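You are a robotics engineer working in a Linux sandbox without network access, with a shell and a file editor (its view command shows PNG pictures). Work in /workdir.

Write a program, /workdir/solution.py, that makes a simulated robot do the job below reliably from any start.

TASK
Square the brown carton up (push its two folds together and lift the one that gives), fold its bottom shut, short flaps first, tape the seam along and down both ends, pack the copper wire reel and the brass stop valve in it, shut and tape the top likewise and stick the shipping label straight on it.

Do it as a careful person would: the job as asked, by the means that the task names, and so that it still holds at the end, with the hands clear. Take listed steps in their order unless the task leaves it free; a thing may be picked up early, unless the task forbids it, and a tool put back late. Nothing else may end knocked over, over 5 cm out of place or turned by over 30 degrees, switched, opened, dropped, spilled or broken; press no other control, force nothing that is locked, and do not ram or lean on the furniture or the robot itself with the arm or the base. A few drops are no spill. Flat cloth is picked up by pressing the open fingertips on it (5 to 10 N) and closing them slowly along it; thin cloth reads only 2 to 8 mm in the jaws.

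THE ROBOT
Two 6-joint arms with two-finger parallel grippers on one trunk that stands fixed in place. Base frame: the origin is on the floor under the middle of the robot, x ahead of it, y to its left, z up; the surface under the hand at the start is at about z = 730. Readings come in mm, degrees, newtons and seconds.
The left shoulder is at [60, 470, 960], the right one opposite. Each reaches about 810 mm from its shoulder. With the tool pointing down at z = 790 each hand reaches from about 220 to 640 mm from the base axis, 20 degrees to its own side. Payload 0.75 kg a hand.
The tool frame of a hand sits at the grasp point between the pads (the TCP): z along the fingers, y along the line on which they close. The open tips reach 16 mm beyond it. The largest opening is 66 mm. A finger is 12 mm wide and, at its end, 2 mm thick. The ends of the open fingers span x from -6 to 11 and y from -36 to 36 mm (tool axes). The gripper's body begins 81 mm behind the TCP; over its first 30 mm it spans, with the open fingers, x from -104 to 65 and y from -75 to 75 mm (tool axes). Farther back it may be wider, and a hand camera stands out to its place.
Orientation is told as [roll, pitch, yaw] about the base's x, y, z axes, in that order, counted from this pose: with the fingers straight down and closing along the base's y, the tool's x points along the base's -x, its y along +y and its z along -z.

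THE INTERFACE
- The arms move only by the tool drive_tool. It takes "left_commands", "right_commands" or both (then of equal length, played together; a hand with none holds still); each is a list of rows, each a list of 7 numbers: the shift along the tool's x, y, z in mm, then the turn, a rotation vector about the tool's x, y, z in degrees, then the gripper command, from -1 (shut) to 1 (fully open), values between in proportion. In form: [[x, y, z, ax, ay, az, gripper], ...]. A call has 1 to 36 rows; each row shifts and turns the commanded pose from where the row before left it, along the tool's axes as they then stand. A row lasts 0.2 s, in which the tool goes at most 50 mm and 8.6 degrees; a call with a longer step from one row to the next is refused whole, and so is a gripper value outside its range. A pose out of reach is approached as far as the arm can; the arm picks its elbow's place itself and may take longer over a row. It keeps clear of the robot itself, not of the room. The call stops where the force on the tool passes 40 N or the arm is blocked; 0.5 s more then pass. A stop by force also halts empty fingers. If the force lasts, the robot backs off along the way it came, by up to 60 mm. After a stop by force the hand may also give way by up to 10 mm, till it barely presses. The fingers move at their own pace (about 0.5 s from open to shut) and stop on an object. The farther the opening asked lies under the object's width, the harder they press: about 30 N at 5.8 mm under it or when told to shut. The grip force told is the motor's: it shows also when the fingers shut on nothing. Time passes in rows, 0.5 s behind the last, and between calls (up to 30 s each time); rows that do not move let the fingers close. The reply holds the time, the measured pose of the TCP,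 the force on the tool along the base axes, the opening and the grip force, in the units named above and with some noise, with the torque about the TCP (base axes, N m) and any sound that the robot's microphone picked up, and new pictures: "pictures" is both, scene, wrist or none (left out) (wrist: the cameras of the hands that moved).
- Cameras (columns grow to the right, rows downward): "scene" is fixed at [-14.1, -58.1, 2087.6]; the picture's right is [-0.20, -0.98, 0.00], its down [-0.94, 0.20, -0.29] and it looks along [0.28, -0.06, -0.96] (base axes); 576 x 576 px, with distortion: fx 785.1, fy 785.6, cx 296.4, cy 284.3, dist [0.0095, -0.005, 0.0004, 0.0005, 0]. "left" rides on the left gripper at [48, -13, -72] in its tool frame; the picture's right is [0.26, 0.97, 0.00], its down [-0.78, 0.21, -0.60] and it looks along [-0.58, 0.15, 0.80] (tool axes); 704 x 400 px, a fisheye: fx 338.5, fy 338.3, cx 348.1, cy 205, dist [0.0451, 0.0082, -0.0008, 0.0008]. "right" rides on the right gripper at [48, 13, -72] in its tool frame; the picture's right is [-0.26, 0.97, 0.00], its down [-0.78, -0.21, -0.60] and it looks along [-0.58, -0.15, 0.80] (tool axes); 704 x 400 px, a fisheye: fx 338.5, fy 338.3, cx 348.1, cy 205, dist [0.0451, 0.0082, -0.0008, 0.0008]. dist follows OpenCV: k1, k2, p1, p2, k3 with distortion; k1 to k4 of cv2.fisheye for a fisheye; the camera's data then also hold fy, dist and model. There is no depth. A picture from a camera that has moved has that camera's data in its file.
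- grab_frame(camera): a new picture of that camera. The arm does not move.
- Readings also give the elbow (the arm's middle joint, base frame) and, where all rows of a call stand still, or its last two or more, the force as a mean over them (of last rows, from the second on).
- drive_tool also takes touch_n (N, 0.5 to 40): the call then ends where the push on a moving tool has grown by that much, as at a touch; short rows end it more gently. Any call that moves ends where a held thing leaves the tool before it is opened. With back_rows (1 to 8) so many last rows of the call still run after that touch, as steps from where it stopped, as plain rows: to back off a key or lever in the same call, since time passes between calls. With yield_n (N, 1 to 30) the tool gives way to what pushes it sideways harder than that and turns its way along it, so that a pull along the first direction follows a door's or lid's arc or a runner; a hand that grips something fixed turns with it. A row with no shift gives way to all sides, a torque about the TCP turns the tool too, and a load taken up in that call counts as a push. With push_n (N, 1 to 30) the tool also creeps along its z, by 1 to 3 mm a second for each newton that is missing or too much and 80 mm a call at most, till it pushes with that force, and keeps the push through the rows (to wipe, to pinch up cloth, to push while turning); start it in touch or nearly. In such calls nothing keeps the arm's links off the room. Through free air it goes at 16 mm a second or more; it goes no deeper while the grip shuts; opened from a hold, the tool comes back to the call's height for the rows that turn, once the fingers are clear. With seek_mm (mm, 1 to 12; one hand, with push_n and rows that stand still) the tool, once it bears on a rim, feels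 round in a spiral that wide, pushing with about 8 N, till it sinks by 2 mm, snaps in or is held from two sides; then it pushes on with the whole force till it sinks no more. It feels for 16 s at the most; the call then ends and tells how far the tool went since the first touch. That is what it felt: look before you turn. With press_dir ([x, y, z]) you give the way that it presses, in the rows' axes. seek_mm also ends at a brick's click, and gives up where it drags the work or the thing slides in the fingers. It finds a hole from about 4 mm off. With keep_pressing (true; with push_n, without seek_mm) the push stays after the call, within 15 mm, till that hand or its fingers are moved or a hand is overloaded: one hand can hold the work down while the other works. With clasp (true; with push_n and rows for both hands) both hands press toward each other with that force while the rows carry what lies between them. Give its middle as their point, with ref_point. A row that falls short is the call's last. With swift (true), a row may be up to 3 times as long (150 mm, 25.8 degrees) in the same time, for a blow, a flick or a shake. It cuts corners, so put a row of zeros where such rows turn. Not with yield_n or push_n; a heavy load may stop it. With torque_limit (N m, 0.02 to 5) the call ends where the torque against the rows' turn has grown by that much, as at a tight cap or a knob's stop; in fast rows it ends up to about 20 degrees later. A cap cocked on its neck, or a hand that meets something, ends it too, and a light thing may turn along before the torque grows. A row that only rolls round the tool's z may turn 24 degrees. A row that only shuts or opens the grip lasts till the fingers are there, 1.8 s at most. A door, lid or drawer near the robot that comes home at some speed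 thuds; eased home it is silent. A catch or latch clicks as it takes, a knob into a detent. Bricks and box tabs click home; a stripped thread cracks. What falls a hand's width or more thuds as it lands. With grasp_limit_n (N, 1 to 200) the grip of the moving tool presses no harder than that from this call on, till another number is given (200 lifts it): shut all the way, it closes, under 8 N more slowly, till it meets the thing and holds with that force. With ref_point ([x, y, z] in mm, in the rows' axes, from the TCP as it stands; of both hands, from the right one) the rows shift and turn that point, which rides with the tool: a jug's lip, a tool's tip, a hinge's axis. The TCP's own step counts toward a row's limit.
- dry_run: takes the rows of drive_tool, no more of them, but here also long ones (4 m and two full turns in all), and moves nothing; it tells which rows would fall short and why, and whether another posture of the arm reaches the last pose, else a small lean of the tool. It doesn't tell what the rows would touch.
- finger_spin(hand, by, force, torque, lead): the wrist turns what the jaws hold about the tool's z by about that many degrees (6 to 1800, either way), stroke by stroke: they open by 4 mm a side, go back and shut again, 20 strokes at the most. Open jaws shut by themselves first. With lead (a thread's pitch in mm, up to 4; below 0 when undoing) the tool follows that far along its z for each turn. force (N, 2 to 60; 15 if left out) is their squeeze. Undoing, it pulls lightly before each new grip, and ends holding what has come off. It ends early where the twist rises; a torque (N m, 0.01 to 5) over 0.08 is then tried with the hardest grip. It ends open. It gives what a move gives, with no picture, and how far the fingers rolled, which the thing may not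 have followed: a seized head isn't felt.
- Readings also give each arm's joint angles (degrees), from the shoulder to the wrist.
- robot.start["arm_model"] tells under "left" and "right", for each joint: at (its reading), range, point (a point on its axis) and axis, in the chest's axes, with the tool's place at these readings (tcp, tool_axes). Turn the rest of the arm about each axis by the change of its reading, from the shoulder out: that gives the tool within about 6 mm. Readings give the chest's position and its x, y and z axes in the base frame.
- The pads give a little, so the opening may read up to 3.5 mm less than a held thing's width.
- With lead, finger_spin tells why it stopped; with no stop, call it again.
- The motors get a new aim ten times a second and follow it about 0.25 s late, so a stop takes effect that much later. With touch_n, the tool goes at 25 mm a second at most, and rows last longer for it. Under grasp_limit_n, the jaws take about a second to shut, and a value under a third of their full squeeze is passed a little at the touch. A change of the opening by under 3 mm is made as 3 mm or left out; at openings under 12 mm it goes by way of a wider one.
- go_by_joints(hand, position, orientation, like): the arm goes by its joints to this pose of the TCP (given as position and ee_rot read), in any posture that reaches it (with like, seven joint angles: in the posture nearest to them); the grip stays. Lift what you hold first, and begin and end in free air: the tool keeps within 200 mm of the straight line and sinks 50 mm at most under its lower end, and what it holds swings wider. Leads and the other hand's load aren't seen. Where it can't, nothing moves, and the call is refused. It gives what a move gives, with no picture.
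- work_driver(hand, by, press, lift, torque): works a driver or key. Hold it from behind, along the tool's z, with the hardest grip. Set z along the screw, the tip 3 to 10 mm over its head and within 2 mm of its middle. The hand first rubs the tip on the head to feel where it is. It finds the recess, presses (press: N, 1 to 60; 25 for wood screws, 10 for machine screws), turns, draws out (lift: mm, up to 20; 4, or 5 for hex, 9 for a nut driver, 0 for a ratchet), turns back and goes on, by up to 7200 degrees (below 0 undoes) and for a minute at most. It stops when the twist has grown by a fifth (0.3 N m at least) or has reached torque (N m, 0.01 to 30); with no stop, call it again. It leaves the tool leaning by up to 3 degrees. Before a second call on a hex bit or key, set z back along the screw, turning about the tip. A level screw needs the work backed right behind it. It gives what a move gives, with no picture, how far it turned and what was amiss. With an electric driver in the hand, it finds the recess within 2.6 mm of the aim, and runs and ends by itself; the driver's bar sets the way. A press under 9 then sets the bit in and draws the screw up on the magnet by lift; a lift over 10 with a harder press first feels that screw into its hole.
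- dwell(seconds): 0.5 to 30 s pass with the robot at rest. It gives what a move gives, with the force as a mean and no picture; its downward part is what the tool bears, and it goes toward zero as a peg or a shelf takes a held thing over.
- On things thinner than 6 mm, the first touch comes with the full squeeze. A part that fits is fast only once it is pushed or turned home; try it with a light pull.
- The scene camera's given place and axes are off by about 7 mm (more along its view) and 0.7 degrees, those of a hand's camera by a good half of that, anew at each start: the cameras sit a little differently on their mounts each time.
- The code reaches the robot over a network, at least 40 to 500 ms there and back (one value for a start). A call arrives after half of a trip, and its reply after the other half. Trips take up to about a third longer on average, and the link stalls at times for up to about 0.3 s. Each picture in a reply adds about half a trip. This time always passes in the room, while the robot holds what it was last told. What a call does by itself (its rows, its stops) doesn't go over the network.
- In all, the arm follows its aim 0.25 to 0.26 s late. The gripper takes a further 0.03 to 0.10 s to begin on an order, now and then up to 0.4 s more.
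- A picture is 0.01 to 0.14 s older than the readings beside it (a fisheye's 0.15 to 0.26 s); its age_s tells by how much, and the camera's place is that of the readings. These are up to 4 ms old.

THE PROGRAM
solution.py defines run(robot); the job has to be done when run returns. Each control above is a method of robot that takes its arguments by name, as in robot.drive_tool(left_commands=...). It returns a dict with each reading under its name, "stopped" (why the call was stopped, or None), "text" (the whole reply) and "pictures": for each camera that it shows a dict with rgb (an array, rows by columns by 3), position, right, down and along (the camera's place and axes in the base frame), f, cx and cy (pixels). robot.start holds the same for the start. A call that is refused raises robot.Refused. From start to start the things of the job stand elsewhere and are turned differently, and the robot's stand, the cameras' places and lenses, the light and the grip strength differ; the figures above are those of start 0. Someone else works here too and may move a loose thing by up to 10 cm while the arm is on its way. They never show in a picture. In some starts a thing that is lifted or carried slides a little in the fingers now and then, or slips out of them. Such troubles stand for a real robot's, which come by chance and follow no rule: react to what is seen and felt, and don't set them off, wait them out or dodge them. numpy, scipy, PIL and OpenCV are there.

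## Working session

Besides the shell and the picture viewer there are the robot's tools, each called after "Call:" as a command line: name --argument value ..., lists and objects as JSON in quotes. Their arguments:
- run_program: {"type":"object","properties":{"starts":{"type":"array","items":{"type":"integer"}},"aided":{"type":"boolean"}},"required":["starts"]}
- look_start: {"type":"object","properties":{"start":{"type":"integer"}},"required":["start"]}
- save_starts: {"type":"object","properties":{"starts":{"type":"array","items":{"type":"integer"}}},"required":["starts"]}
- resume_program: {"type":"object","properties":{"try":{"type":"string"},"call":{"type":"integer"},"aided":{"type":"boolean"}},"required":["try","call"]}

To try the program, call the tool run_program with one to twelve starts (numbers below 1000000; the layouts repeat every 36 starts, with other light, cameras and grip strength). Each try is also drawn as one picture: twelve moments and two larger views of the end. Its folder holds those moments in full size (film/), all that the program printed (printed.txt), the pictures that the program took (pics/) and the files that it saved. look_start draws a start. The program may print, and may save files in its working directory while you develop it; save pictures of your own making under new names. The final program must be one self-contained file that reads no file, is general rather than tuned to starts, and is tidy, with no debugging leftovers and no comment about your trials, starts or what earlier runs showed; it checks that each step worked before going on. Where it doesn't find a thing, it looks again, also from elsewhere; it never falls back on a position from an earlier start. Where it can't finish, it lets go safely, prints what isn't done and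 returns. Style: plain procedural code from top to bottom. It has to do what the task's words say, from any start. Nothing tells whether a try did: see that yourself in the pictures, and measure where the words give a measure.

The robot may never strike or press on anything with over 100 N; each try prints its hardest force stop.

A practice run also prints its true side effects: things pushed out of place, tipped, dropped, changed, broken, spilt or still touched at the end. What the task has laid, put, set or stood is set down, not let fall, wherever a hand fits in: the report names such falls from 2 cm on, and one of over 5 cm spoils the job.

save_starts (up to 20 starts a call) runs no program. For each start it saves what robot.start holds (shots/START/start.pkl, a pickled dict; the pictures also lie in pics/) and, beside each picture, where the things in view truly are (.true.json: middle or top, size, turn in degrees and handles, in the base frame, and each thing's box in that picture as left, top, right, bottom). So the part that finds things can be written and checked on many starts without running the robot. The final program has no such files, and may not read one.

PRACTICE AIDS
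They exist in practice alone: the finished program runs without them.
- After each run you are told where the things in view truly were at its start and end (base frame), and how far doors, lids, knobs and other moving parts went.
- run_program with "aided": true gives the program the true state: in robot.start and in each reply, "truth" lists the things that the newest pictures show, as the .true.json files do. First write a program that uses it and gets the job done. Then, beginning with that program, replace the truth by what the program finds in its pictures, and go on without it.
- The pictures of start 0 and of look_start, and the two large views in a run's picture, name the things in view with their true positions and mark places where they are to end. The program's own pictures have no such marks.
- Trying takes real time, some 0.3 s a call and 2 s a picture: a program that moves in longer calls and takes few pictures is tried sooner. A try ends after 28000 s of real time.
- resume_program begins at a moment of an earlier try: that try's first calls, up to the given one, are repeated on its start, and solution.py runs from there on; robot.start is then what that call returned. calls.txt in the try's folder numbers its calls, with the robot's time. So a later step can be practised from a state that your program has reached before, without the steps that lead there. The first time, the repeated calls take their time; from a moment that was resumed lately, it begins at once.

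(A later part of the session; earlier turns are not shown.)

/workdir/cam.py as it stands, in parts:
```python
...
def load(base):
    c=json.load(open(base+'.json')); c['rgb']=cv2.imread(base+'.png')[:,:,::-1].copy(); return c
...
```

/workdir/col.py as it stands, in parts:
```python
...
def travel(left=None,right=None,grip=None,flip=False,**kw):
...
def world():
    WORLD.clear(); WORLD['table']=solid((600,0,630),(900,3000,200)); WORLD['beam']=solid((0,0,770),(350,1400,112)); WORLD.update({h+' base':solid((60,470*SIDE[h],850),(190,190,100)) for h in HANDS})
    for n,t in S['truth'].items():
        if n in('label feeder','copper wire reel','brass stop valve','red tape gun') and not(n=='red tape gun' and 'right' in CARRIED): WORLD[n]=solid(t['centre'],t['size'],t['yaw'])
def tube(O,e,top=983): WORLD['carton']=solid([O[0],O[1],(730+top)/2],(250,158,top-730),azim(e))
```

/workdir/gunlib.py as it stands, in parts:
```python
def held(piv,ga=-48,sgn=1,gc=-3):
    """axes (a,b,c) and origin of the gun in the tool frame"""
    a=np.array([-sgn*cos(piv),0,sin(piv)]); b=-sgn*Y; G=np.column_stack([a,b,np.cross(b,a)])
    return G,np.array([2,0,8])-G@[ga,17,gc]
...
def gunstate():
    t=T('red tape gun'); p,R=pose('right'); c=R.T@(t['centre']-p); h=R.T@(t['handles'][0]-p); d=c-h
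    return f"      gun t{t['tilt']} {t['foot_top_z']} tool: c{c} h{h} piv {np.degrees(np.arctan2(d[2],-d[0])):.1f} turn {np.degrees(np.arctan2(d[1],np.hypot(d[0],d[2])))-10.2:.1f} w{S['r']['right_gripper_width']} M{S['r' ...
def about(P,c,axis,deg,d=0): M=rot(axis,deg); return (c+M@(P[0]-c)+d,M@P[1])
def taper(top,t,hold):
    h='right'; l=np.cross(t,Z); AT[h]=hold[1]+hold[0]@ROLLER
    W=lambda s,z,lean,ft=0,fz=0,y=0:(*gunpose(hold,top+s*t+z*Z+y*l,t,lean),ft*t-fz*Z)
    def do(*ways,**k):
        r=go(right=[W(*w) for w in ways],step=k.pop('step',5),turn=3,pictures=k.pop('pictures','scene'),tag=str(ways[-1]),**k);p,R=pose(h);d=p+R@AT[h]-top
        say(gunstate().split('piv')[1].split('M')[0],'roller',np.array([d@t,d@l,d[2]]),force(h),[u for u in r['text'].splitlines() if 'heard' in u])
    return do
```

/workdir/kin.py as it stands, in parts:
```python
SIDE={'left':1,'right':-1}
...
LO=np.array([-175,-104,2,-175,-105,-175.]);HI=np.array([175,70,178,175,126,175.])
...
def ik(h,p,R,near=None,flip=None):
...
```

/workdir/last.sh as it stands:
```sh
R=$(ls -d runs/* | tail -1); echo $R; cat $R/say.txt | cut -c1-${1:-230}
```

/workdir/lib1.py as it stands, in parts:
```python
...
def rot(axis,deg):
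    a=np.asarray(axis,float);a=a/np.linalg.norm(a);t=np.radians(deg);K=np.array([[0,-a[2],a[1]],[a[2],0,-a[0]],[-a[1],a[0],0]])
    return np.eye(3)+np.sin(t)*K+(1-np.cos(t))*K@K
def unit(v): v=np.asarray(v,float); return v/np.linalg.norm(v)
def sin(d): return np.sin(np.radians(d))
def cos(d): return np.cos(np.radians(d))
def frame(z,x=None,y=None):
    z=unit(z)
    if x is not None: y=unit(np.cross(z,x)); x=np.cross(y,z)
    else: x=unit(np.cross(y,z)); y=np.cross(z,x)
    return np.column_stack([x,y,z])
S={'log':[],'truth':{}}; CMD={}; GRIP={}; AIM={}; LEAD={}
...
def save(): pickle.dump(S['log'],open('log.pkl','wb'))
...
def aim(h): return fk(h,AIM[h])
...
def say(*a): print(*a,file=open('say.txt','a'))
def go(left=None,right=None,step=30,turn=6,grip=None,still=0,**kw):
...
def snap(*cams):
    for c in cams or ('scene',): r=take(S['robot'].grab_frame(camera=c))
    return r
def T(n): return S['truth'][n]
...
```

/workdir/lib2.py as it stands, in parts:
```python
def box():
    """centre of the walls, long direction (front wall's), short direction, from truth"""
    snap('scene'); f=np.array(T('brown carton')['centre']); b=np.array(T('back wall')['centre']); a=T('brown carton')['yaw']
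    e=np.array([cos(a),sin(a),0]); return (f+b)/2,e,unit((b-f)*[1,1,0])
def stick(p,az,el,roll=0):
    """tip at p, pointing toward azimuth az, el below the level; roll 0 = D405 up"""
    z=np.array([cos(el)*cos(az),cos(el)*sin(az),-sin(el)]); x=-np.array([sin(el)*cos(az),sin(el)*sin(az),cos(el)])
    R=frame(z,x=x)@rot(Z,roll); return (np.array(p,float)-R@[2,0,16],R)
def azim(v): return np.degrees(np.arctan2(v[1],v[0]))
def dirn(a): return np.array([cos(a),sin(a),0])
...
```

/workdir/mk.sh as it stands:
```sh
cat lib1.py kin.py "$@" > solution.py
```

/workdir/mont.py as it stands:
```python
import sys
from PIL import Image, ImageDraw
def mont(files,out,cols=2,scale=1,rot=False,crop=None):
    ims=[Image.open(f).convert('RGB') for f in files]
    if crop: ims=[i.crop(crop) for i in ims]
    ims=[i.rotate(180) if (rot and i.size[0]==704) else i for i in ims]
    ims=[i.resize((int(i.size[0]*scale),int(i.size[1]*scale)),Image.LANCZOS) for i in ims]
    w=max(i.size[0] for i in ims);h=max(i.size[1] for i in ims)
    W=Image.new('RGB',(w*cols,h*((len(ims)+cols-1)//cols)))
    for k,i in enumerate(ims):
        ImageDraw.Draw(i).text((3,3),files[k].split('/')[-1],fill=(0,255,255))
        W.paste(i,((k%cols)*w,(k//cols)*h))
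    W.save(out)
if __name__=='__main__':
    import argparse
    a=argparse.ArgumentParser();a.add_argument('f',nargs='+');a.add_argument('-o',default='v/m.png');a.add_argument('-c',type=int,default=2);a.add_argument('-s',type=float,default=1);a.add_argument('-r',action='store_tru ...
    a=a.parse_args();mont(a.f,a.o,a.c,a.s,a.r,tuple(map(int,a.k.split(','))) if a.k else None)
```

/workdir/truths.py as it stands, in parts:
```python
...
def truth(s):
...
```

View /workdir/v/m.png

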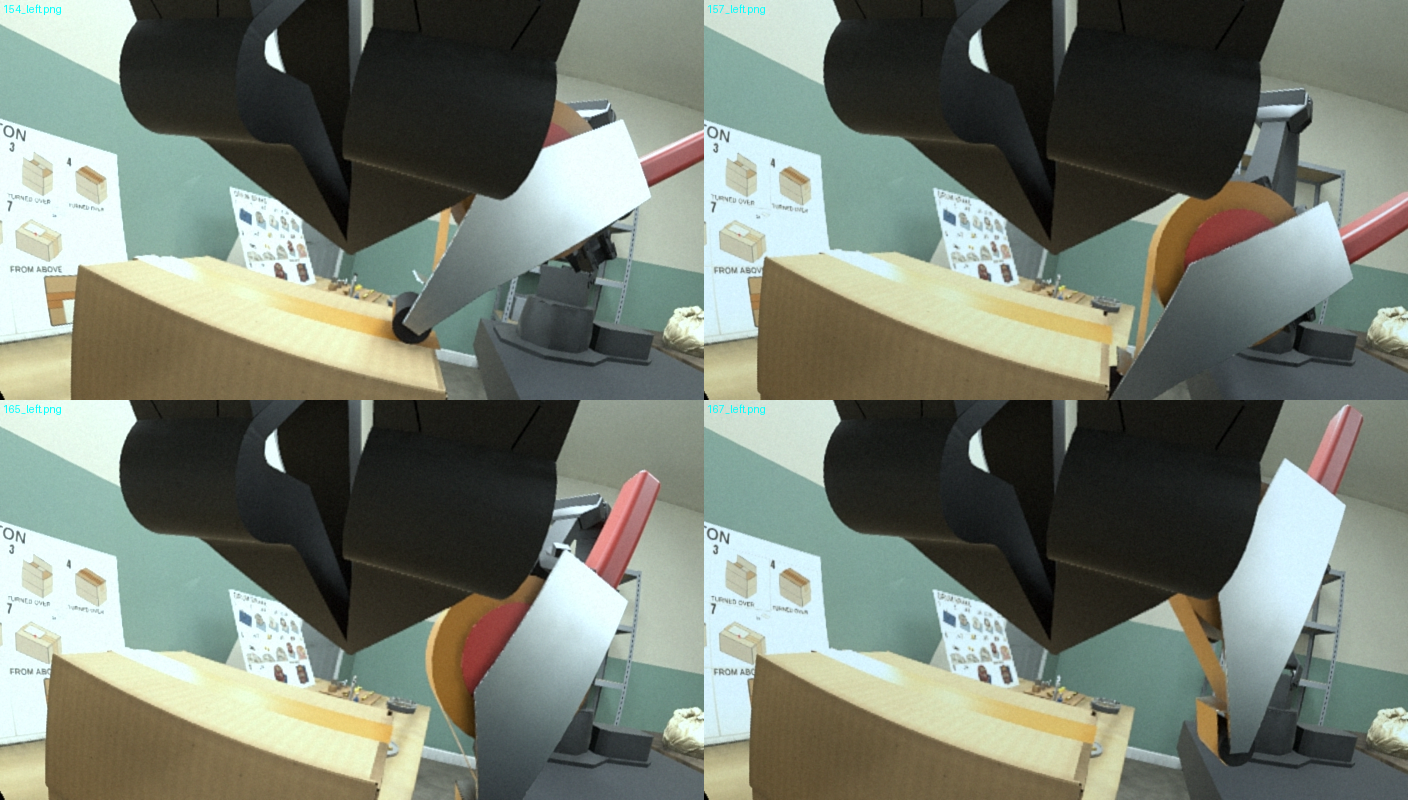

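```bash
cd /workdir
cat > e31.py <<'E'
def look(h,cam,at,up=Z):
    """tool pose whose camera at cam looks at the point"""
    s=SIDE[h]; C=np.column_stack([[.26*s,.97,0],[-.78,.21*s,-.6],[-.58,.15*s,.8]]); u,_,v=np.linalg.svd(C); C=u@v
    z=unit(np.array(at,float)-cam); R=frame(z,x=np.cross(up,z))@C.T
    return (np.array(cam,float)-R@[48,-13*s,-72],R)
def main(robot):
    O,e,s=box(); h='right'
    if e[0]<0: e=-e
    l=np.cross(Z,e); t=-e; top=O*[1,1,0]+909*Z; hold=held(0,-38,1,-3)
    do=taper(top,-e,hold)
    do((-135,-55,10),(-126.5,-55,10,5),still=3,pictures=None)
    do((-126.5,-10,12,5),pictures=None)
    do((-127,2,14,1),(-124,11,17),(-116,16,20),(-104,16,25),step=3,pictures=None)
    do((-100,12.5,27,0,5),(-60,12.5,35,0,8),(-30,12.5,42,0,8),step=5)
    L=lambda s,y,z,f=0:(*stick(top+s*t+y*l+(z+5)*Z,azim(-l),30),-f*Z)
    go(left=[L(60,-13,8),L(60,20,15),L(20,56,15),L(20,56,0,3),L(20,56,0,16)],step=12,pictures='both')
    do((40,12.5,55,0,8),(105,12.5,55,0,8),step=6)
    do((114,12.5,55,0,3),(123,9,55,-1,1),(126.5,0,55,-3),(126.5,-15,55,-6),step=3)
    do((126.5,-55,55,-6),step=4,pictures='both');snap('left')
    for ln in(45,40,35,30,25):
        do((126.5,-55,ln,-6),step=4,pictures=None)
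        if 'snap' in S['r']['text']: break
    do((126.5,-55,ln),(160,-55,ln),step=5)
    do((170,40,35),step=15,pictures=None)
    go(left=[L(20,56,10),L(20,150,80)],step=20)
    o=np.array([494,-358,759.]); a=dirn(5); b=np.cross(a,Z)
    R=np.column_stack([a,b,Z])@hold[0].T; P=(o-R@hold[1],R); N=o+141*a+60*b-29*Z
    p,R=aim(h); B=about(P,N,a,90,120*Z)
    go(right=[(p+[60,-120,0],R),(np.array([430,-340,1000.]),R),B],step=25,pictures='scene');say(gunstate())
    go(right=[about(P,N,a,65,30*Z),about(P,N,a,55,3*Z)],step=12,turn=4,pictures='scene');say(gunstate())
    LOAD[h]=(2.,np.array([0,0,8.]))
    go(right=[about(P,N,a,k) for k in(40,20,0)],turn=4,pictures='scene');say(gunstate())
    del LOAD[h],AT[h]
    go(right=P);go(grip={h:.3},still=3);go(right=(P[0]+100*Z,P[1]),pictures='both');say(T('red tape gun'))
    O,e,s=box(); world(); tube(O,e,909)
    travel(right=look(h,O+[-230,-130,60],O+[-112,0,20]),left=look('left',O+[215,130,70],O+[112,0,20]),pictures='both')
E
sh mk.sh lib2.py col.py gunlib.py e31.py; python3 -c "
from truths import truth
print(truth(1)['red tape gun']);print(truth(1)['brass stop valve']);print(truth(1)['copper wire reel']);print(truth(1)['shipping label'])";python3 fake.py 039_start1 -1
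```

```text
FAKE
42
lines; last:
{'name': 'red tape gun', 'centre': [560.0, -71.0, 1006.0], 'size': [307.0, 125.0, 58.0], 'yaw': 10.0, 'tilt': 91, 'foot_top_z': [841.0, 1170.0], 'handles': [[520.0, -78.0, 1092.0]], 't': 279.6}
ERROR out of reach for the left hand NoneTraceback (most recent call last):
  File "<string>", line 3, in <module>
    print(truth(1)['red tape gun']);print(truth(1)['brass stop valve']);print(truth(1)['copper wire reel']);print(truth(1)['shipping label'])
          ~~~~~~~~^^^^^^^^^^^^^^^^
KeyError: 'red tape gun'
```

```bash
cd /workdir; cat truths.py lay.py; python3 - <<'E'
import pickle
L=pickle.load(open('runs/039_start1/log.pkl','rb'))
for r in L:
    for t in r.get('truth') or []:
        if t['name']=='red tape gun': print(t);break
    else: continue
    break
from truths import truth
for n in ('brass stop valve','copper wire reel','shipping label','label feeder'): print(truth(1)[n])
E
python3 lay.py
```

```text
import json,pickle,sys
def truth(s):
    out={}
    for c in ['scene','left','right']:
        d=json.load(open(f'/workdir/shots/{s}/pics/000_{c}.true.json'))
        for t in d['things']:
            out.setdefault(t['name'],t)
    if 'brown carton' not in out:
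        import numpy as np
        w=out.get('brown carton back wall') or out['brown carton left wall'];ax=-np.array(w['axis']);u=np.array([ax[1],-ax[0],0])
        c=np.array(w['pivot'])-(260 if 'back' in w['name'] else 40)*u
        out['brown carton']=dict(name='brown carton',centre=[c[0],c[1],732.],size=[220,101,4],yaw=float(np.degrees(np.arctan2(u[1],u[0]))),tilt=0)
    return out
if __name__=='__main__':
    names={}
    for s in range(36):
        T=truth(s)
        st=pickle.load(open(f'/workdir/shots/{s}/start.pkl','rb'))
        print('--',s, st['left_position'],st['right_position'],st['chest position'], st['pictures']['scene']['position'])
        for n in T:
            names[n]=names.get(n,0)+1
        for n,t in T.items():
            if n in('brown carton','copper wire reel','brass stop valve','shipping label','label feeder','brown carton inside') or 'tape' in n:
                print('   ',n,t.get('centre',t.get('top')),t.get('size'),t.get('yaw'),t.get('handles',''))
    print(names)
import cv2,numpy as np
from truths import truth
def rect(c,s,a):
    u=np.array([np.cos(np.radians(a)),np.sin(np.radians(a))]);v=np.array([-u[1],u[0]]);c=np.array(c[:2])
    return np.array([c+i*u*s[0]/2+j*v*s[1]/2 for i,j in((1,1),(1,-1),(-1,-1),(-1,1))])
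P=[]
for s in range(36):
    t=truth(s);im=np.full((150,260,3),255,np.uint8);px=lambda p:np.int32(np.c_[(500-p[:,1])*.21,(780-p[:,0])*.21])
    for n,col in(('label feeder',(0,0,0)),('shipping label',(200,0,200)),('brass stop valve',(0,160,200)),('copper wire reel',(200,0,0)),('red tape gun',(0,0,255))):
        if n in t and 'size' in t[n]: cv2.polylines(im,[px(rect(t[n]['centre'],t[n]['size'],t[n]['yaw']))],True,col)
    c=t['brown carton'];a=c['yaw'];u=np.array([np.cos(np.radians(a)),np.sin(np.radians(a))])
    cv2.polylines(im,[px(rect(np.array(c['centre'][:2])+75*u,(370,253),a))],True,(40,90,140))
    for y in(470,-470): cv2.circle(im,tuple(px(np.array([[60,y]]))[0].tolist()),int(600*.21),(0,200,0))
    cv2.line(im,(105,0),(105,150),(200,200,200));cv2.line(im,(0,80),(260,80),(200,200,200));cv2.putText(im,str(s),(2,12),0,.4,(0,0,0));cv2.rectangle(im,(0,0),(259,149),(99,99,99))
    P.append(im)
cv2.imwrite('v/m.png',np.vstack([np.hstack(P[i*6:i*6+6]) for i in range(6)]))
{'name': 'red tape gun', 'centre': [494.0, -359.0, 759.0], 'size': [307.0, 125.0, 58.0], 'yaw': 4.0, 'tilt': 0, 'foot_top_z': [730.0, 788.0], 'handles': [[402.0, -383.0, 759.0]]}
{'name': 'brass stop valve', 'centre': [433.0, 316.0, 750.0], 'size': [72.0, 32.0, 41.0], 'yaw': -51.0, 'tilt': 0, 'foot_top_z': [730.0, 771.0], 'box': [159, 240, 203, 277]}
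{'name': 'copper wire reel', 'centre': [317.0, 237.0, 749.0], 'size': [54.0, 54.0, 38.0], 'yaw': 128.0, 'tilt': 0, 'foot_top_z': [730.0, 768.0], 'box': [199, 312, 234, 345]}
{'name': 'shipping label', 'centre': [565.0, 255.0, 805.0], 'size': [76.0, 114.0, 0.0], 'yaw': -90.0, 'tilt': 0, 'foot_top_z': [804.0, 806.0], 'box': [194, 144, 247, 213]}
{'name': 'label feeder', 'centre': [591.0, 255.0, 767.0], 'size': [120.0, 118.0, 75.0], 'yaw': -90.0, 'tilt': 0, 'foot_top_z': [730.0, 805.0], 'box': [184, 128, 264, 208]}
```

```bash
cd /workdir; sed -i 's/o=np.array(\[494,-358,759.\]); a=dirn(5)/o=np.array([494,-359,759.]); a=dirn(4)/; s/left=look(.left.,O+\[215,130,70\],O+\[112,0,20\]),pictures=.both.)/pictures="both"); travel(right=look(h,O+[190,-170,60],O+[112,0,20]),pictures="both")/' e31.py; sh mk.sh lib2.py col.py gunlib.py e31.py;python3 fake.py 039_start1 -1
```

```text
FAKE
44
lines; last:
  tight right red tape gun 8
#27 290.8  |r [ 549. -166.  895.] e[2. 2. 9.] f[-0.1 -0.2  2.5] w43  bb=90 fb=83 ft=8 lb=90 lw=90 rb=90 rton[385.   3. 856.]y-173t90 rw=90
```

View /workdir/v/m.png

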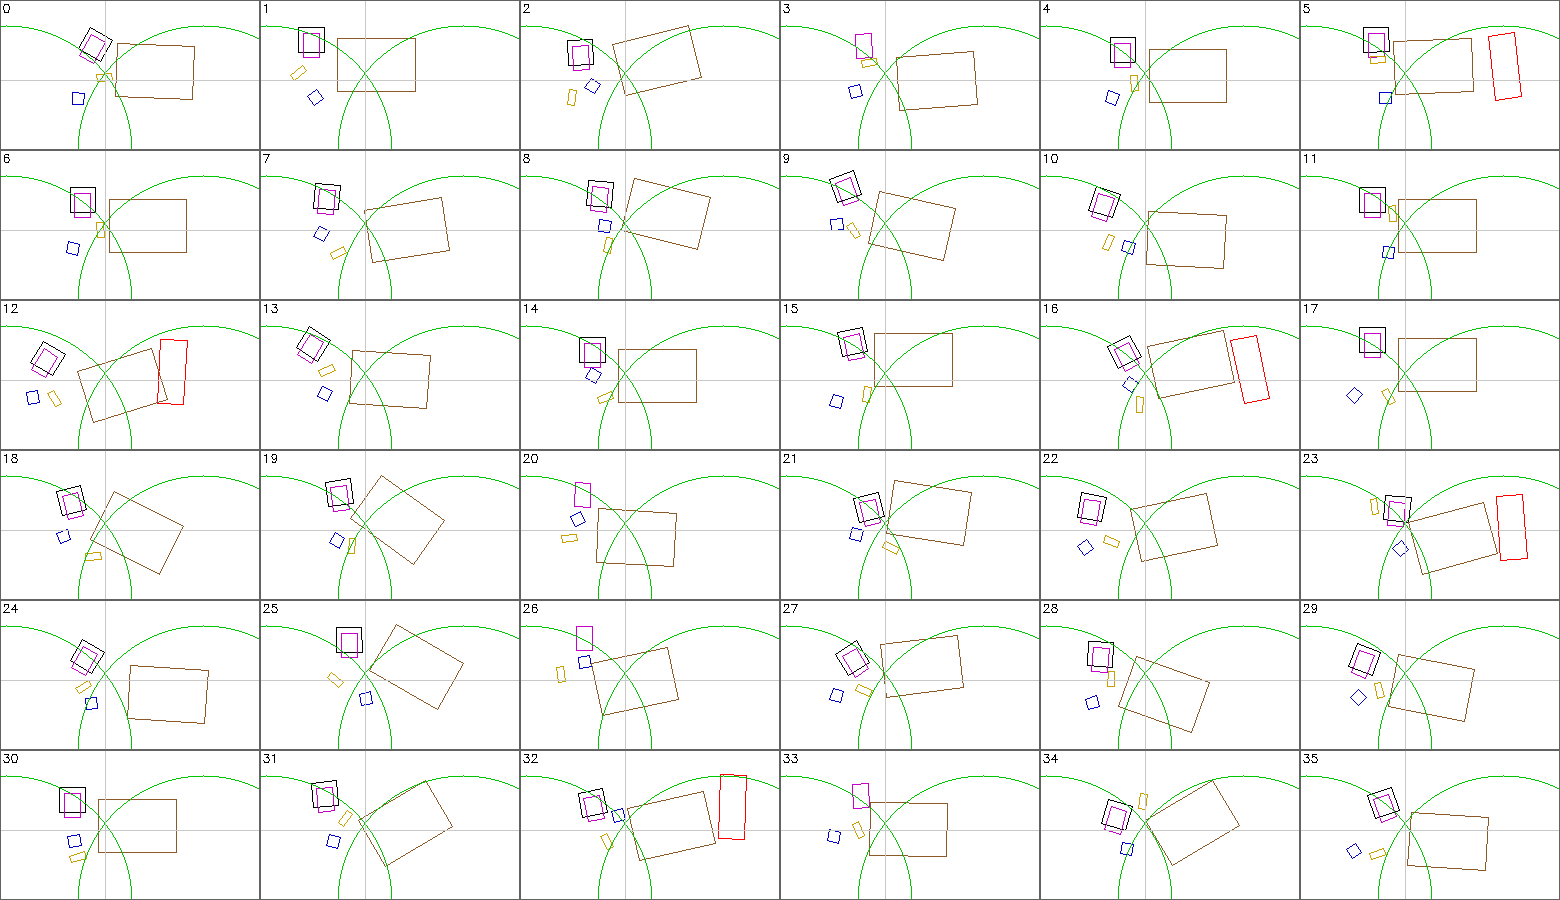

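Call:
resume_program --try "runs/039_start1" --call 107 --aided true

```text
start 1: the program ran to its end; ended at 291 s after 27 calls; force stops 0; side effects: none; picture: runs/045_start1/film.png
truly, at the start (base frame, mm): brown carton middle [470.0, 20.0, 732.0], turned -90.0 degrees; copper wire reel middle [317.0, 237.0, 749.0], turned 128.0 degrees; brown carton inside top [425.0, 20.0, 808.0], turned -90.0 degrees; brass stop valve middle [433.0, 316.0, 750.0], turned -51.0 degrees; shipping label middle [565.0, 255.0, 805.0], turned -90.0 degrees; brown carton front bottom flap middle [381.0, 20.0, 732.0], turned to 0.0 degrees (shut 90.0, open 0.0); brown carton left bottom flap middle [385.0, 55.0, 738.0], turned to 0.0 degrees (shut 90.0, open 0.0); brown carton back bottom flap middle [381.0, -130.0, 741.0], turned to 0.0 degrees (shut 90.0, open 0.0); brown carton left wall middle [470.0, 55.0, 738.0], turned to 2.0 degrees (shut 90.0, open 0.0); brown carton back wall middle [470.0, -130.0, 741.0], turned to 178.0 degrees (shut 90.0, open 0.0); terminal block middle [407.0, 433.0, 748.0], turned -90.0 degrees; terminal cover middle [531.0, 436.0, 751.0], turned -90.0 degrees; brown carton left top flap middle [555.0, 55.0, 738.0], turned to 0.0 degrees (shut 90.0, open 0.0); brown carton front top flap middle [559.0, 20.0, 732.0], turned to 0.0 degrees (shut 90.0, open 0.0); shaft cap middle [469.0, 475.0, 746.0], turned -90.0 degrees; label feeder middle [591.0, 255.0, 767.0], turned -90.0 degrees
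truly, at the end (base frame, mm): brown carton middle [408.0, 5.0, 856.0], turned -170.0 degrees; copper wire reel middle [317.0, 237.0, 749.0], turned 128.0 degrees; brown carton inside top [421.0, -71.0, 901.0], turned -170.0 degrees; brass stop valve middle [433.0, 316.0, 750.0], turned -51.0 degrees; shipping label middle [565.0, 255.0, 805.0], turned -90.0 degrees; brown carton right wall middle [311.0, -91.0, 856.0], turned to 89.7 degrees (shut 90.0, open 0.0); brown carton right bottom flap middle [348.0, -84.0, 903.0], turned to 89.7 degrees (shut 90.0, open 0.0); brown carton right top flap middle [310.0, -91.0, 771.0], turned to -0.9 degrees (shut 90.0, open 0.0); brown carton front bottom flap middle [415.0, -33.0, 908.0], turned to 88.3 degrees (shut 90.0, open 0.0); brown carton back bottom flap middle [427.0, -109.0, 907.0], turned to 90.0 degrees (shut 90.0, open 0.0); brown carton back wall middle [434.0, -147.0, 856.0], turned to 90.3 degrees (shut 90.0, open 0.0); brown carton back top flap middle [434.0, -147.0, 768.0], turned to -0.2 degrees (shut 90.0, open 0.0); brown carton left bottom flap middle [493.0, -58.0, 903.0], turned to 89.7 degrees (shut 90.0, open 0.0); brown carton front top flap middle [409.0, -1.0, 767.0], turned to 8.5 degrees (shut 90.0, open 0.0); brown carton left wall middle [531.0, -52.0, 856.0], turned to 89.7 degrees (shut 90.0, open 0.0); brown carton left top flap middle [530.0, -52.0, 771.0], turned to 1.3 degrees (shut 90.0, open 0.0)
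truly, parts that move: brown carton front bottom flap turns from 90 (shut) to 0 (open) degrees: 0 at the start, 0 to 88.3 on the way, 88.3 at the end; brown carton left bottom flap turns from 90 (shut) to 0 (open) degrees: 0 at the start, 0 to 90.1 on the way, 89.7 at the end; brown carton back bottom flap turns from 90 (shut) to 0 (open) degrees: 0 at the start, 0 to 90.3 on the way, 90 at the end; brown carton left wall turns from 90 (shut) to 0 (open) degrees: 2 at the start, 2 to 89.7 on the way, 89.7 at the end; brown carton back wall turns from 90 (shut) to 0 (open) degrees: 178 at the start, 90.3 to 178 on the way, 90.3 at the end; brown carton left top flap turns from 90 (shut) to 0 (open) degrees: 0 at the start, 0 to 2.4 on the way, 1.3 at the end; brown carton front top flap turns from 90 (shut) to 0 (open) degrees: 0 at the start, 0 to 18.7 on the way, 8.5 at the end; brown carton right bottom flap turns from 90 (shut) to 0 (open) degrees: 90 at the start, 89.7 to 90.2 on the way, 89.7 at the end
```

```bash
cd /workdir; sh last.sh 200 | sed 's/lb=90 lw=90 rb=90//; s/rw=90//'; ls runs/045_start1/pics | grep png | tail -8
```

```text
runs/045_start1
resumed from /workdir/runs/039_start1/log.pkl
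#2 219.2 (-126.5, -55, 10, 5) |r [ 522.  -64. 1034.] e[-2.  3. -4.] f[4.1 0.3 0.6] w22  bb=90 fb=83 ft=8  rton[385.   3. 856.]y-173t90 
 0.2 turn 1.4 w21.7  roller [-121.    4.  -58.] [14.  5. -7.] []
#3 221.9 (-126.5, -10, 12, 5) |r [ 516.  -65. 1079.] e[-3.  2. -3.] f[4.9 1.2 2.1] w22  bb=90 fb=83 ft=8  rton[385.   3. 856.]y-173t90 
 0.3 turn 1.4 w21.7  roller [-120.    4.  -13.] [ 8.  2. -9.] ['heard: rip, rip']
#4 227.8 (-104, 16, 25) |r [ 453.  -72. 1099.] e[ 3. -1.  3.] f[ 0.4 -0.8  2.2] w22  bb=90 fb=83 ft=8  rton[385.   3. 856.]y-173t90 
 1.0 turn 0.3 w21.7  roller [-111.   -0.   20.] [11.  3. -6.] []
#5 233.9 (-30, 12.5, 42, 0, 8) |r [ 331.  -87. 1075.] e[ 4. -4. -7.] f[-0.5 -3.2  7.1] w23  bb=90 bt=4 fb=88 ft=4  rton[386.  -3. 856.]y-173t90 
 1.7 turn 8.0 w23.3  roller [-29.  -7.   3.] [ 6.  2. -0.] ['heard: rip, rip, rip, rip']
#6 238.7  |l [366.  -8. 924.] e[1. 1. 3.] f[ 1.8 -2.4 17.8] w0  bb=90 bt=3 fb=88 ft=4  rton[385.  -2. 856.]y-173t90 
#7 245.3 (105, 12.5, 55, 0, 8) |r [ 165. -108. 1050.] e[-1. -2. -8.] f[-1.2 -2.3  6.5] w23  bb=90 fb=88 ft=4  rton[385.  -2. 856.]y-173t90 
 1.2 turn 8.2 w23.3  roller [113.  -5.  -2.] [ 4.  3. -2.] ['heard: rip, rip, rip, rip']
#8 249.5 (126.5, -15, 55, -6) |r [ 144. -110. 1023.] e[-6.  2. 11.] f[-4.1  6.   4.1] w22  bb=90 fb=88 ft=6  rton[385.   0. 856.]y-173t90 
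 -1.6 turn -0.2 w21.7  roller [121.  10.   9.] [-8. -1. 10.] []
#9 252.2 (126.5, -55, 55, -6) |r [ 144. -110.  983.] e[-10.   5.  15.] f[-4.6  6.6 11.9] w23  bb=90 fb=88 ft=13  rton[400.  12. 854.]y-170t89 
 -2.2 turn 5.6 w22.8  roller [111.  16.  -9.] [-10.  -0.  14.] []
#11 254.9 (126.5, -55, 45, -6) |r [ 168. -107. 1002.] e[-16.   6.  23.] f[ 0.1 21.1  5.8] w23  bb=90 fb=88 ft=18  rton[398.  20. 852.]y-170t89 
 -2.2 turn 5.7 w22.8  roller [113.  23.  -7.] [-15.  -3.   9.] []
#12 256.4 (126.5, -55, 40, -6) |r [ 181. -106. 1011.] e[-14.   6.  25.] f[ 3.4 26.7  1.5] w23  bb=90 fb=88 ft=19 lb=90 lt=2 lw=90 rb=90 rt=-4 rton[403.  20. 852.]y-170t89 
 -1.9 turn 5.8 w22.8  roller [109.  23.  -6.] [-15.  -3.  11.] []
#13 257.8 (126.5, -55, 35, -6) |r [ 195. -104. 1018.] e[-16.   7.  30.] f[ 3.3 28.1  1.6] w22  bb=90 fb=88 ft=19 lb=90 lt=2 lw=90 rb=90 rt=-4 rton[403.  20. 852.]y-170t89 
 -2.3 turn 3.9 w22.4  roller [106.  25.  -2.] [-15.  -3.  16.] []
#14 259.3 (126.5, -55, 30, -6) |r [ 210. -102. 1024.] e[-15.   8.  36.] f[ 1.2 24.6  4.5] w22  bb=90 fb=88 ft=19 lb=90 lt=2 lw=90 rb=90 rt=-4 rton[403.  20. 852.]y-170t89 
 -3.1 turn 3.1 w22.1  roller [103.  28.   1.] [-18.  -5.  25.] []
#15 260.8 (126.5, -55, 25, -6) |r [ 225. -100. 1028.] e[10.  0.  9.] f[-3.4 -0.1  5.2] w22  bb=90 fb=88 ft=19 lb=90 lt=2 lw=90 rb=90 rt=-4 rton[405.  20. 852.]y-170t89 
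 -2.9 turn -0.9 w21.7  roller [104.   2. -43.] [-3. -0. -2.] ['heard: snap']
#16 263.3 (160, -55, 25) |r [ 191. -104. 1028.] e[ 0. -0. -1.] f[-1.5 -4.1  5.3] w22  bb=90 fb=88 ft=19 lb=90 lt=2 lw=90 rb=90 rt=-4 rton[405.  20. 852.]y-170t89 
 -2.9 turn -0.6 w21.7  roller [162.   0. -56.] [ 4.  3. -8.] []
#17 265.4 (170, 40, 35) |r [ 152. -109. 1113.] e[ 1. -0. -0.] f[-1.2 -2.4  3.6] w22  bb=90 fb=88 ft=19 lb=90 lt=2 lw=90 rb=90 rt=-4 rton[405.  20. 852.]y-170t89 
 -2.6 turn -1.1 w21.7  roller [172.   1.  39.] [ 1.  0. -9.] []
#18 268.5  |l [ 354.   86. 1004.] e[-0.  1.  0.] f[ 0.  -0.  -0.8] w0  bb=90 fb=88 ft=8 lb=90 lt=1 lw=90 rb=90 rton[408.   5. 856.]y-170t90 
#19 274.6  |r [ 465. -455.  893.] e[ 0. -1.  3.] f[ 1.9  0.2 -1.2] w22  bb=90 fb=88 ft=8 lb=90 lt=1 lw=90 rb=90 rton[408.   5. 856.]y-170t90 
      gun t90 [843.0, 977.0] tool: c[-39.  15.  -1.] h[55. -1.  4.] piv -2.6 turn -0.7 w21.7 M[-0.05, 0.23, -0.13]
#20 277.4  |r [ 462. -425.  788.] e[-0.  1.  0.] f[-0.1 -0.1  0.4] w22  bb=90 fb=88 ft=8 lb=90 lt=1 lw=90 rb=90 rton[408.   5. 856.]y-170t90 
      gun t55 [732.0, 870.0] tool: c[-39.  16.  -1.] h[55.  0.  4.] piv -2.7 turn -0.7 w21.7 M[0.07, 0.28, -0.01]
#21 281.1  |r [ 459. -378.  764.] e[-2. -1. -2.] f[ 2.7  0.1 -2.5] w22  bb=90 fb=88 ft=8 lb=90 lt=1 lw=90 rb=90 rton[408.   5. 856.]y-170t90 
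      gun t1 [730.0, 789.0] tool: c[-38.  18.   2.] h[55.  1.  2.] piv 0.2 turn 0.2 w21.7 M[0.07, -0.05, 0.03]
#22 282.2  |r [ 459. -378.  764.] e[-1. -2. -2.] f[ 1.2 -0.4 -2.9] w22  bb=90 fb=88 ft=8 lb=90 lt=1 lw=90 rb=90 rton[408.   5. 856.]y-170t90 
#23 284.7  |r [ 459. -378.  764.] e[-1. -2. -2.] f[ 0.9 -0.5 -2.2] w43  bb=90 fb=88 ft=8 lb=90 lt=1 lw=90 rb=90 rton[408.   5. 856.]y-170t90 
#24 286.3  |r [ 459. -378.  864.] e[-1.  0.  1.] f[-0.3 -0.1 -5.7] w43  bb=90 fb=88 ft=8 lb=90 rb=90 rton[408.   5. 856.]y-170t90 
{'name': 'red tape gun', 'centre': [495.0, -359.0, 759.0], 'size': [307.0, 125.0, 58.0], 'yaw': 4.0, 'tilt': 0, 'foot_top_z': [730.0, 788.0], 'handles': [[403.0, -384.0, 759.0]], 't': 286.3}
#26 290.9  |r [ 248. -139.  893.] e[-1. -3. -1.] f[-10.  -15.5   0.5] w43  bb=90 fb=88 ft=8 lb=90 lt=1 lw=90 rb=90 rton[408.   5. 856.]y-170t90 
ERROR out of reach for the right hand None
164_scene.png
165_scene.png
168_right.png
168_scene.png
169_scene.png
170_right.png
170_scene.png
171_scene.png
```

```bash
cd /workdir; P=runs/045_start1/pics; ls $P | grep png | tr '\n' ' '; python3 mont.py $(ls $P/*_left.png | tail -1) $(ls $P/*_right.png | tail -1) -r -c 2; python3 - <<'E'
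import pickle,numpy as np
L=pickle.load(open('runs/045_start1/log.pkl','rb'))
for i in (7,8,9,10):
    for t in L[i].get('truth') or []:
        if t['name'] in('red tape gun','brown carton right wall','brown carton front bottom flap'): print(i,{k:v for k,v in t.items() if k in('name','centre','yaw','tilt','handles','size','foot_top_z','pivot')})
E
```

```text
144_right.png 144_scene.png 145_scene.png 149_scene.png 150_left.png 150_scene.png 151_scene.png 152_scene.png 153_right.png 153_scene.png 154_left.png 160_scene.png 163_scene.png 164_scene.png 165_scene.png 168_right.png 168_scene.png 169_scene.png 170_right.png 170_scene.png 171_scene.png 7 {'name': 'brown carton front bottom flap', 'centre': [390.0, -40.0, 908.0], 'handles': [[429.0, -65.0, 909.0]], 'pivot': [385.0, -2.0, 907.0]}
7 {'name': 'red tape gun', 'centre': [208.0, -104.0, 1038.0], 'size': [307.0, 125.0, 58.0], 'yaw': 8.0, 'tilt': 90, 'foot_top_z': [906.0, 1170.0], 'handles': [[119.0, -116.0, 1070.0]]}
7 {'name': 'brown carton right wall', 'centre': [283.0, -92.0, 856.0], 'pivot': [276.0, -17.0, 856.0]}
8 {'name': 'brown carton front bottom flap', 'centre': [390.0, -38.0, 908.0], 'handles': [[429.0, -63.0, 909.0]], 'pivot': [385.0, 0.0, 907.0]}
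8 {'name': 'red tape gun', 'centre': [181.0, -103.0, 1029.0], 'size': [307.0, 125.0, 58.0], 'yaw': 7.0, 'tilt': 91, 'foot_top_z': [897.0, 1160.0], 'handles': [[92.0, -114.0, 1061.0]]}
8 {'name': 'brown carton right wall', 'centre': [283.0, -90.0, 856.0], 'pivot': [276.0, -15.0, 856.0]}
9 {'name': 'brown carton front bottom flap', 'centre': [406.0, -25.0, 907.0], 'handles': [[446.0, -48.0, 908.0]], 'pivot': [399.0, 13.0, 905.0]}
9 {'name': 'red tape gun', 'centre': [176.0, -100.0, 1003.0], 'size': [307.0, 125.0, 58.0], 'yaw': 8.0, 'tilt': 92, 'foot_top_z': [897.0, 1109.0], 'handles': [[82.0, -112.0, 1014.0]]}
9 {'name': 'brown carton right wall', 'centre': [302.0, -83.0, 855.0], 'pivot': [291.0, -8.0, 854.0]}
10 {'name': 'brown carton front bottom flap', 'centre': [406.0, -25.0, 907.0], 'handles': [[446.0, -48.0, 908.0]], 'pivot': [399.0, 13.0, 905.0]}
10 {'name': 'red tape gun', 'centre': [176.0, -100.0, 1003.0], 'size': [307.0, 125.0, 58.0], 'yaw': 8.0, 'tilt': 92, 'foot_top_z': [897.0, 1109.0], 'handles': [[82.0, -113.0, 1014.0]]}
10 {'name': 'brown carton right wall', 'centre': [302.0, -82.0, 855.0], 'pivot': [291.0, -8.0, 854.0]}
```

View /workdir/v/m.png

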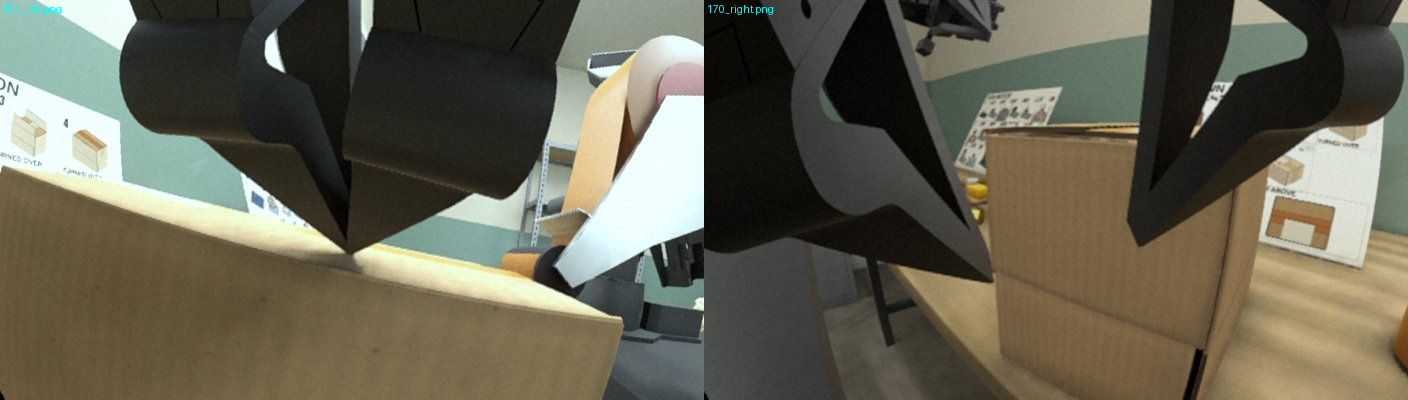

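```bash
cd /workdir; python3 - <<'E'
from PIL import Image
a=Image.open('runs/045_start1/pics/154_left.png').rotate(180).crop((470,170,704,370)).resize((702,600),Image.LANCZOS)
b=Image.open('runs/045_start1/pics/170_right.png').rotate(180).crop((270,90,504,290)).resize((702,600),Image.LANCZOS)
W=Image.new('RGB',(1404,600));W.paste(a,(0,0));W.paste(b,(702,0));W.save('v/m.png')
E
```

```text
(no output)
```

View /workdir/v/m.png

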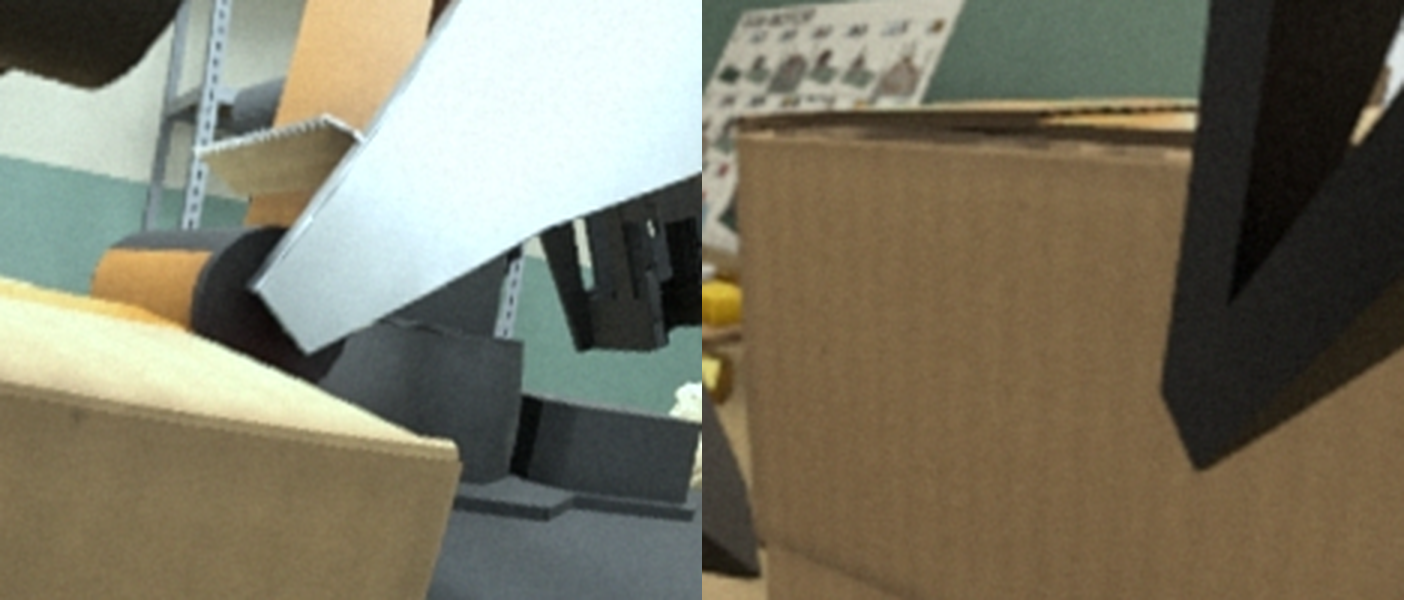

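```bash
cd /workdir
cat > fliplib.py <<'E'
def clasp(C,e,th,el,w=60,f=0,off=0,sense=1):
    """both hands on the long walls at C; their fingertip line is turned by th about the cross axis"""
    l=np.cross(Z,e); out=[]
    for h,sg in(('left',1),('right',-1)):
        down=rot(l,sense*th)@Z; z=-sg*l*cos(el)-down*sin(el); x=down*cos(el)-sg*l*sin(el)
        R=frame(z,x=x); out.append((C+sg*(79+off)*l-R@[2.5+5.5*np.clip(el/5,-1,1),0,16],R,-sg*f*l))
    return out
E
cat lib1.py kin.py lib2.py col.py gunlib.py fliplib.py > /tmp/L.py; cat > t.py <<'E'
exec(open('/tmp/L.py').read())
for sense in(1,-1):
  for (x,y,yaw) in((400,-80,5),(400,0,5),(360,-150,0),(450,-150,5),(450,0,0),(400,-80,-15),(400,-80,20)):
    e=dirn(yaw);res=[]
    for i,h in enumerate(HANDS):
      for flip in(False,True):
        q=None;Q=[]
        for th in np.r_[0,np.arange(0,181,5),180]:
            z=831 if q is None else 808 if len(Q)==38 else 930
            p,R,_=clasp(np.array([x,y,z*1.]),e,th,35*cos(th),sense=sense)[i]
            q2=ik(h,p,R,q,flip=flip if q is None else None)
            if q2 is None: Q=None;break
            if q is not None: q2=q2.copy();q2[3:]=q[3:]+(q2[3:]-q[3:]+180)%360-180
            q=q2;Q.append(q)
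        if Q is None: res.append(f'{h[0]}{int(flip)} far');continue
        Q=np.array(Q);m=np.minimum(Q-LO,HI-Q).min(0)
        res.append(f'{h[0]}{int(flip)} m{m.min():.0f}(q{m.argmin()+1}) q5[{Q[:,4].min():.0f},{Q[:,4].max():.0f}] q6 {Q[0,5]:.0f}>{Q[-1,5]:.0f}')
    print(sense,x,y,yaw,*res,sep=' | ')
E
python3 t.py
```

```text
1 | 400 | -80 | 5 | l0 m-88(q6) q5[22,67] q6 56>233 | l1 m31(q2) q5[-67,-22] q6 -124>53 | r0 m-70(q6) q5[49,88] q6 46>223 | r1 m17(q5) q5[-88,-49] q6 -134>43
1 | 400 | 0 | 5 | l0 m-77(q6) q5[30,75] q6 46>222 | l1 m30(q5) q5[-75,-30] q6 -134>42 | r0 m-77(q6) q5[41,81] q6 53>230 | r1 m24(q5) q5[-81,-41] q6 -127>50
1 | 360 | -150 | 0 | l0 m-97(q6) q5[19,63] q6 67>243 | l1 m26(q2) q5[-63,-19] q6 -113>63 | r0 m-62(q6) q5[52,90] q6 33>209 | r1 m15(q5) q5[-90,-52] q6 -147>29
1 | 450 | -150 | 5 | l0 m-107(q6) q5[18,61] q6 81>258 | l1 m19(q2) q5[-61,-18] q6 -99>78 | r0 m-68(q6) q5[59,96] q6 48>226 | r1 m9(q5) q5[-96,-59] q6 -132>46
1 | 450 | 0 | 0 | l0 m-82(q6) q5[38,79] q6 58>235 | l1 m26(q5) q5[-79,-38] q6 -122>55 | r0 m-82(q6) q5[38,79] q6 58>235 | r1 m26(q5) q5[-79,-38] q6 -122>55
1 | 400 | -80 | -15 | l0 m-88(q6) q5[44,85] q6 68>246 | l1 m17(q2) q5[-85,-44] q6 -112>66 | r0 m-69(q6) q5[28,78] q6 32>207 | r1 m27(q6) q5[-78,-28] q6 -148>27
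1 | 400 | -80 | 20 | l0 m-215(q6) q5[-23,61] q6 34>390 | l1 m29(q6) q5[-61,-7] q6 -146>30 | r0 m-70(q6) q5[64,101] q6 52>230 | r1 m4(q5) q5[-101,-64] q6 -128>50
-1 | 400 | -80 | 5 | l0 m27(q4) q5[22,67] q6 56>-127 | l1 m-132(q6) q5[-67,-22] q6 -124>-307 | r0 m35(q2) q5[49,88] q6 46>-137 | r1 m-142(q6) q5[-88,-49] q6 -134>-317
-1 | 400 | 0 | 5 | l0 m36(q4) q5[31,75] q6 46>-138 | l1 m-143(q6) q5[-75,-31] q6 -134>-318 | r0 m31(q2) q5[41,81] q6 53>-130 | r1 m-135(q6) q5[-81,-41] q6 -127>-310
-1 | 360 | -150 | 0 | l0 m26(q2) q5[19,63] q6 67>-117 | l1 m-122(q6) q5[-63,-19] q6 -113>-297 | r0 m24(q6) q5[52,90] q6 33>-151 | r1 m-156(q6) q5[-90,-52] q6 -147>-331
-1 | 450 | -150 | 5 | l0 m19(q2) q5[19,61] q6 81>-102 | l1 m-107(q6) q5[-61,-19] q6 -99>-282 | r0 m30(q5) q5[59,96] q6 48>-134 | r1 m-139(q6) q5[-96,-59] q6 -132>-314
-1 | 450 | 0 | 0 | l0 m29(q2) q5[38,79] q6 58>-125 | l1 m-130(q6) q5[-79,-38] q6 -122>-305 | r0 m29(q2) q5[38,79] q6 58>-125 | r1 m-130(q6) q5[-79,-38] q6 -122>-305
-1 | 400 | -80 | -15 | l0 m16(q2) q5[45,85] q6 68>-114 | l1 m-119(q6) q5[-85,-45] q6 -112>-294 | r0 m22(q6) q5[29,78] q6 32>-153 | r1 m-158(q6) q5[-78,-29] q6 -148>-333
-1 | 400 | -80 | 20 | l0 m4(q4) q5[-61,22] q6 34>30 | l1 m-228(q4) q5[-23,61] q6 -146>30 | r0 m24(q2) q5[64,101] q6 52>-130 | r1 m-135(q6) q5[-101,-64] q6 -128>-310
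```

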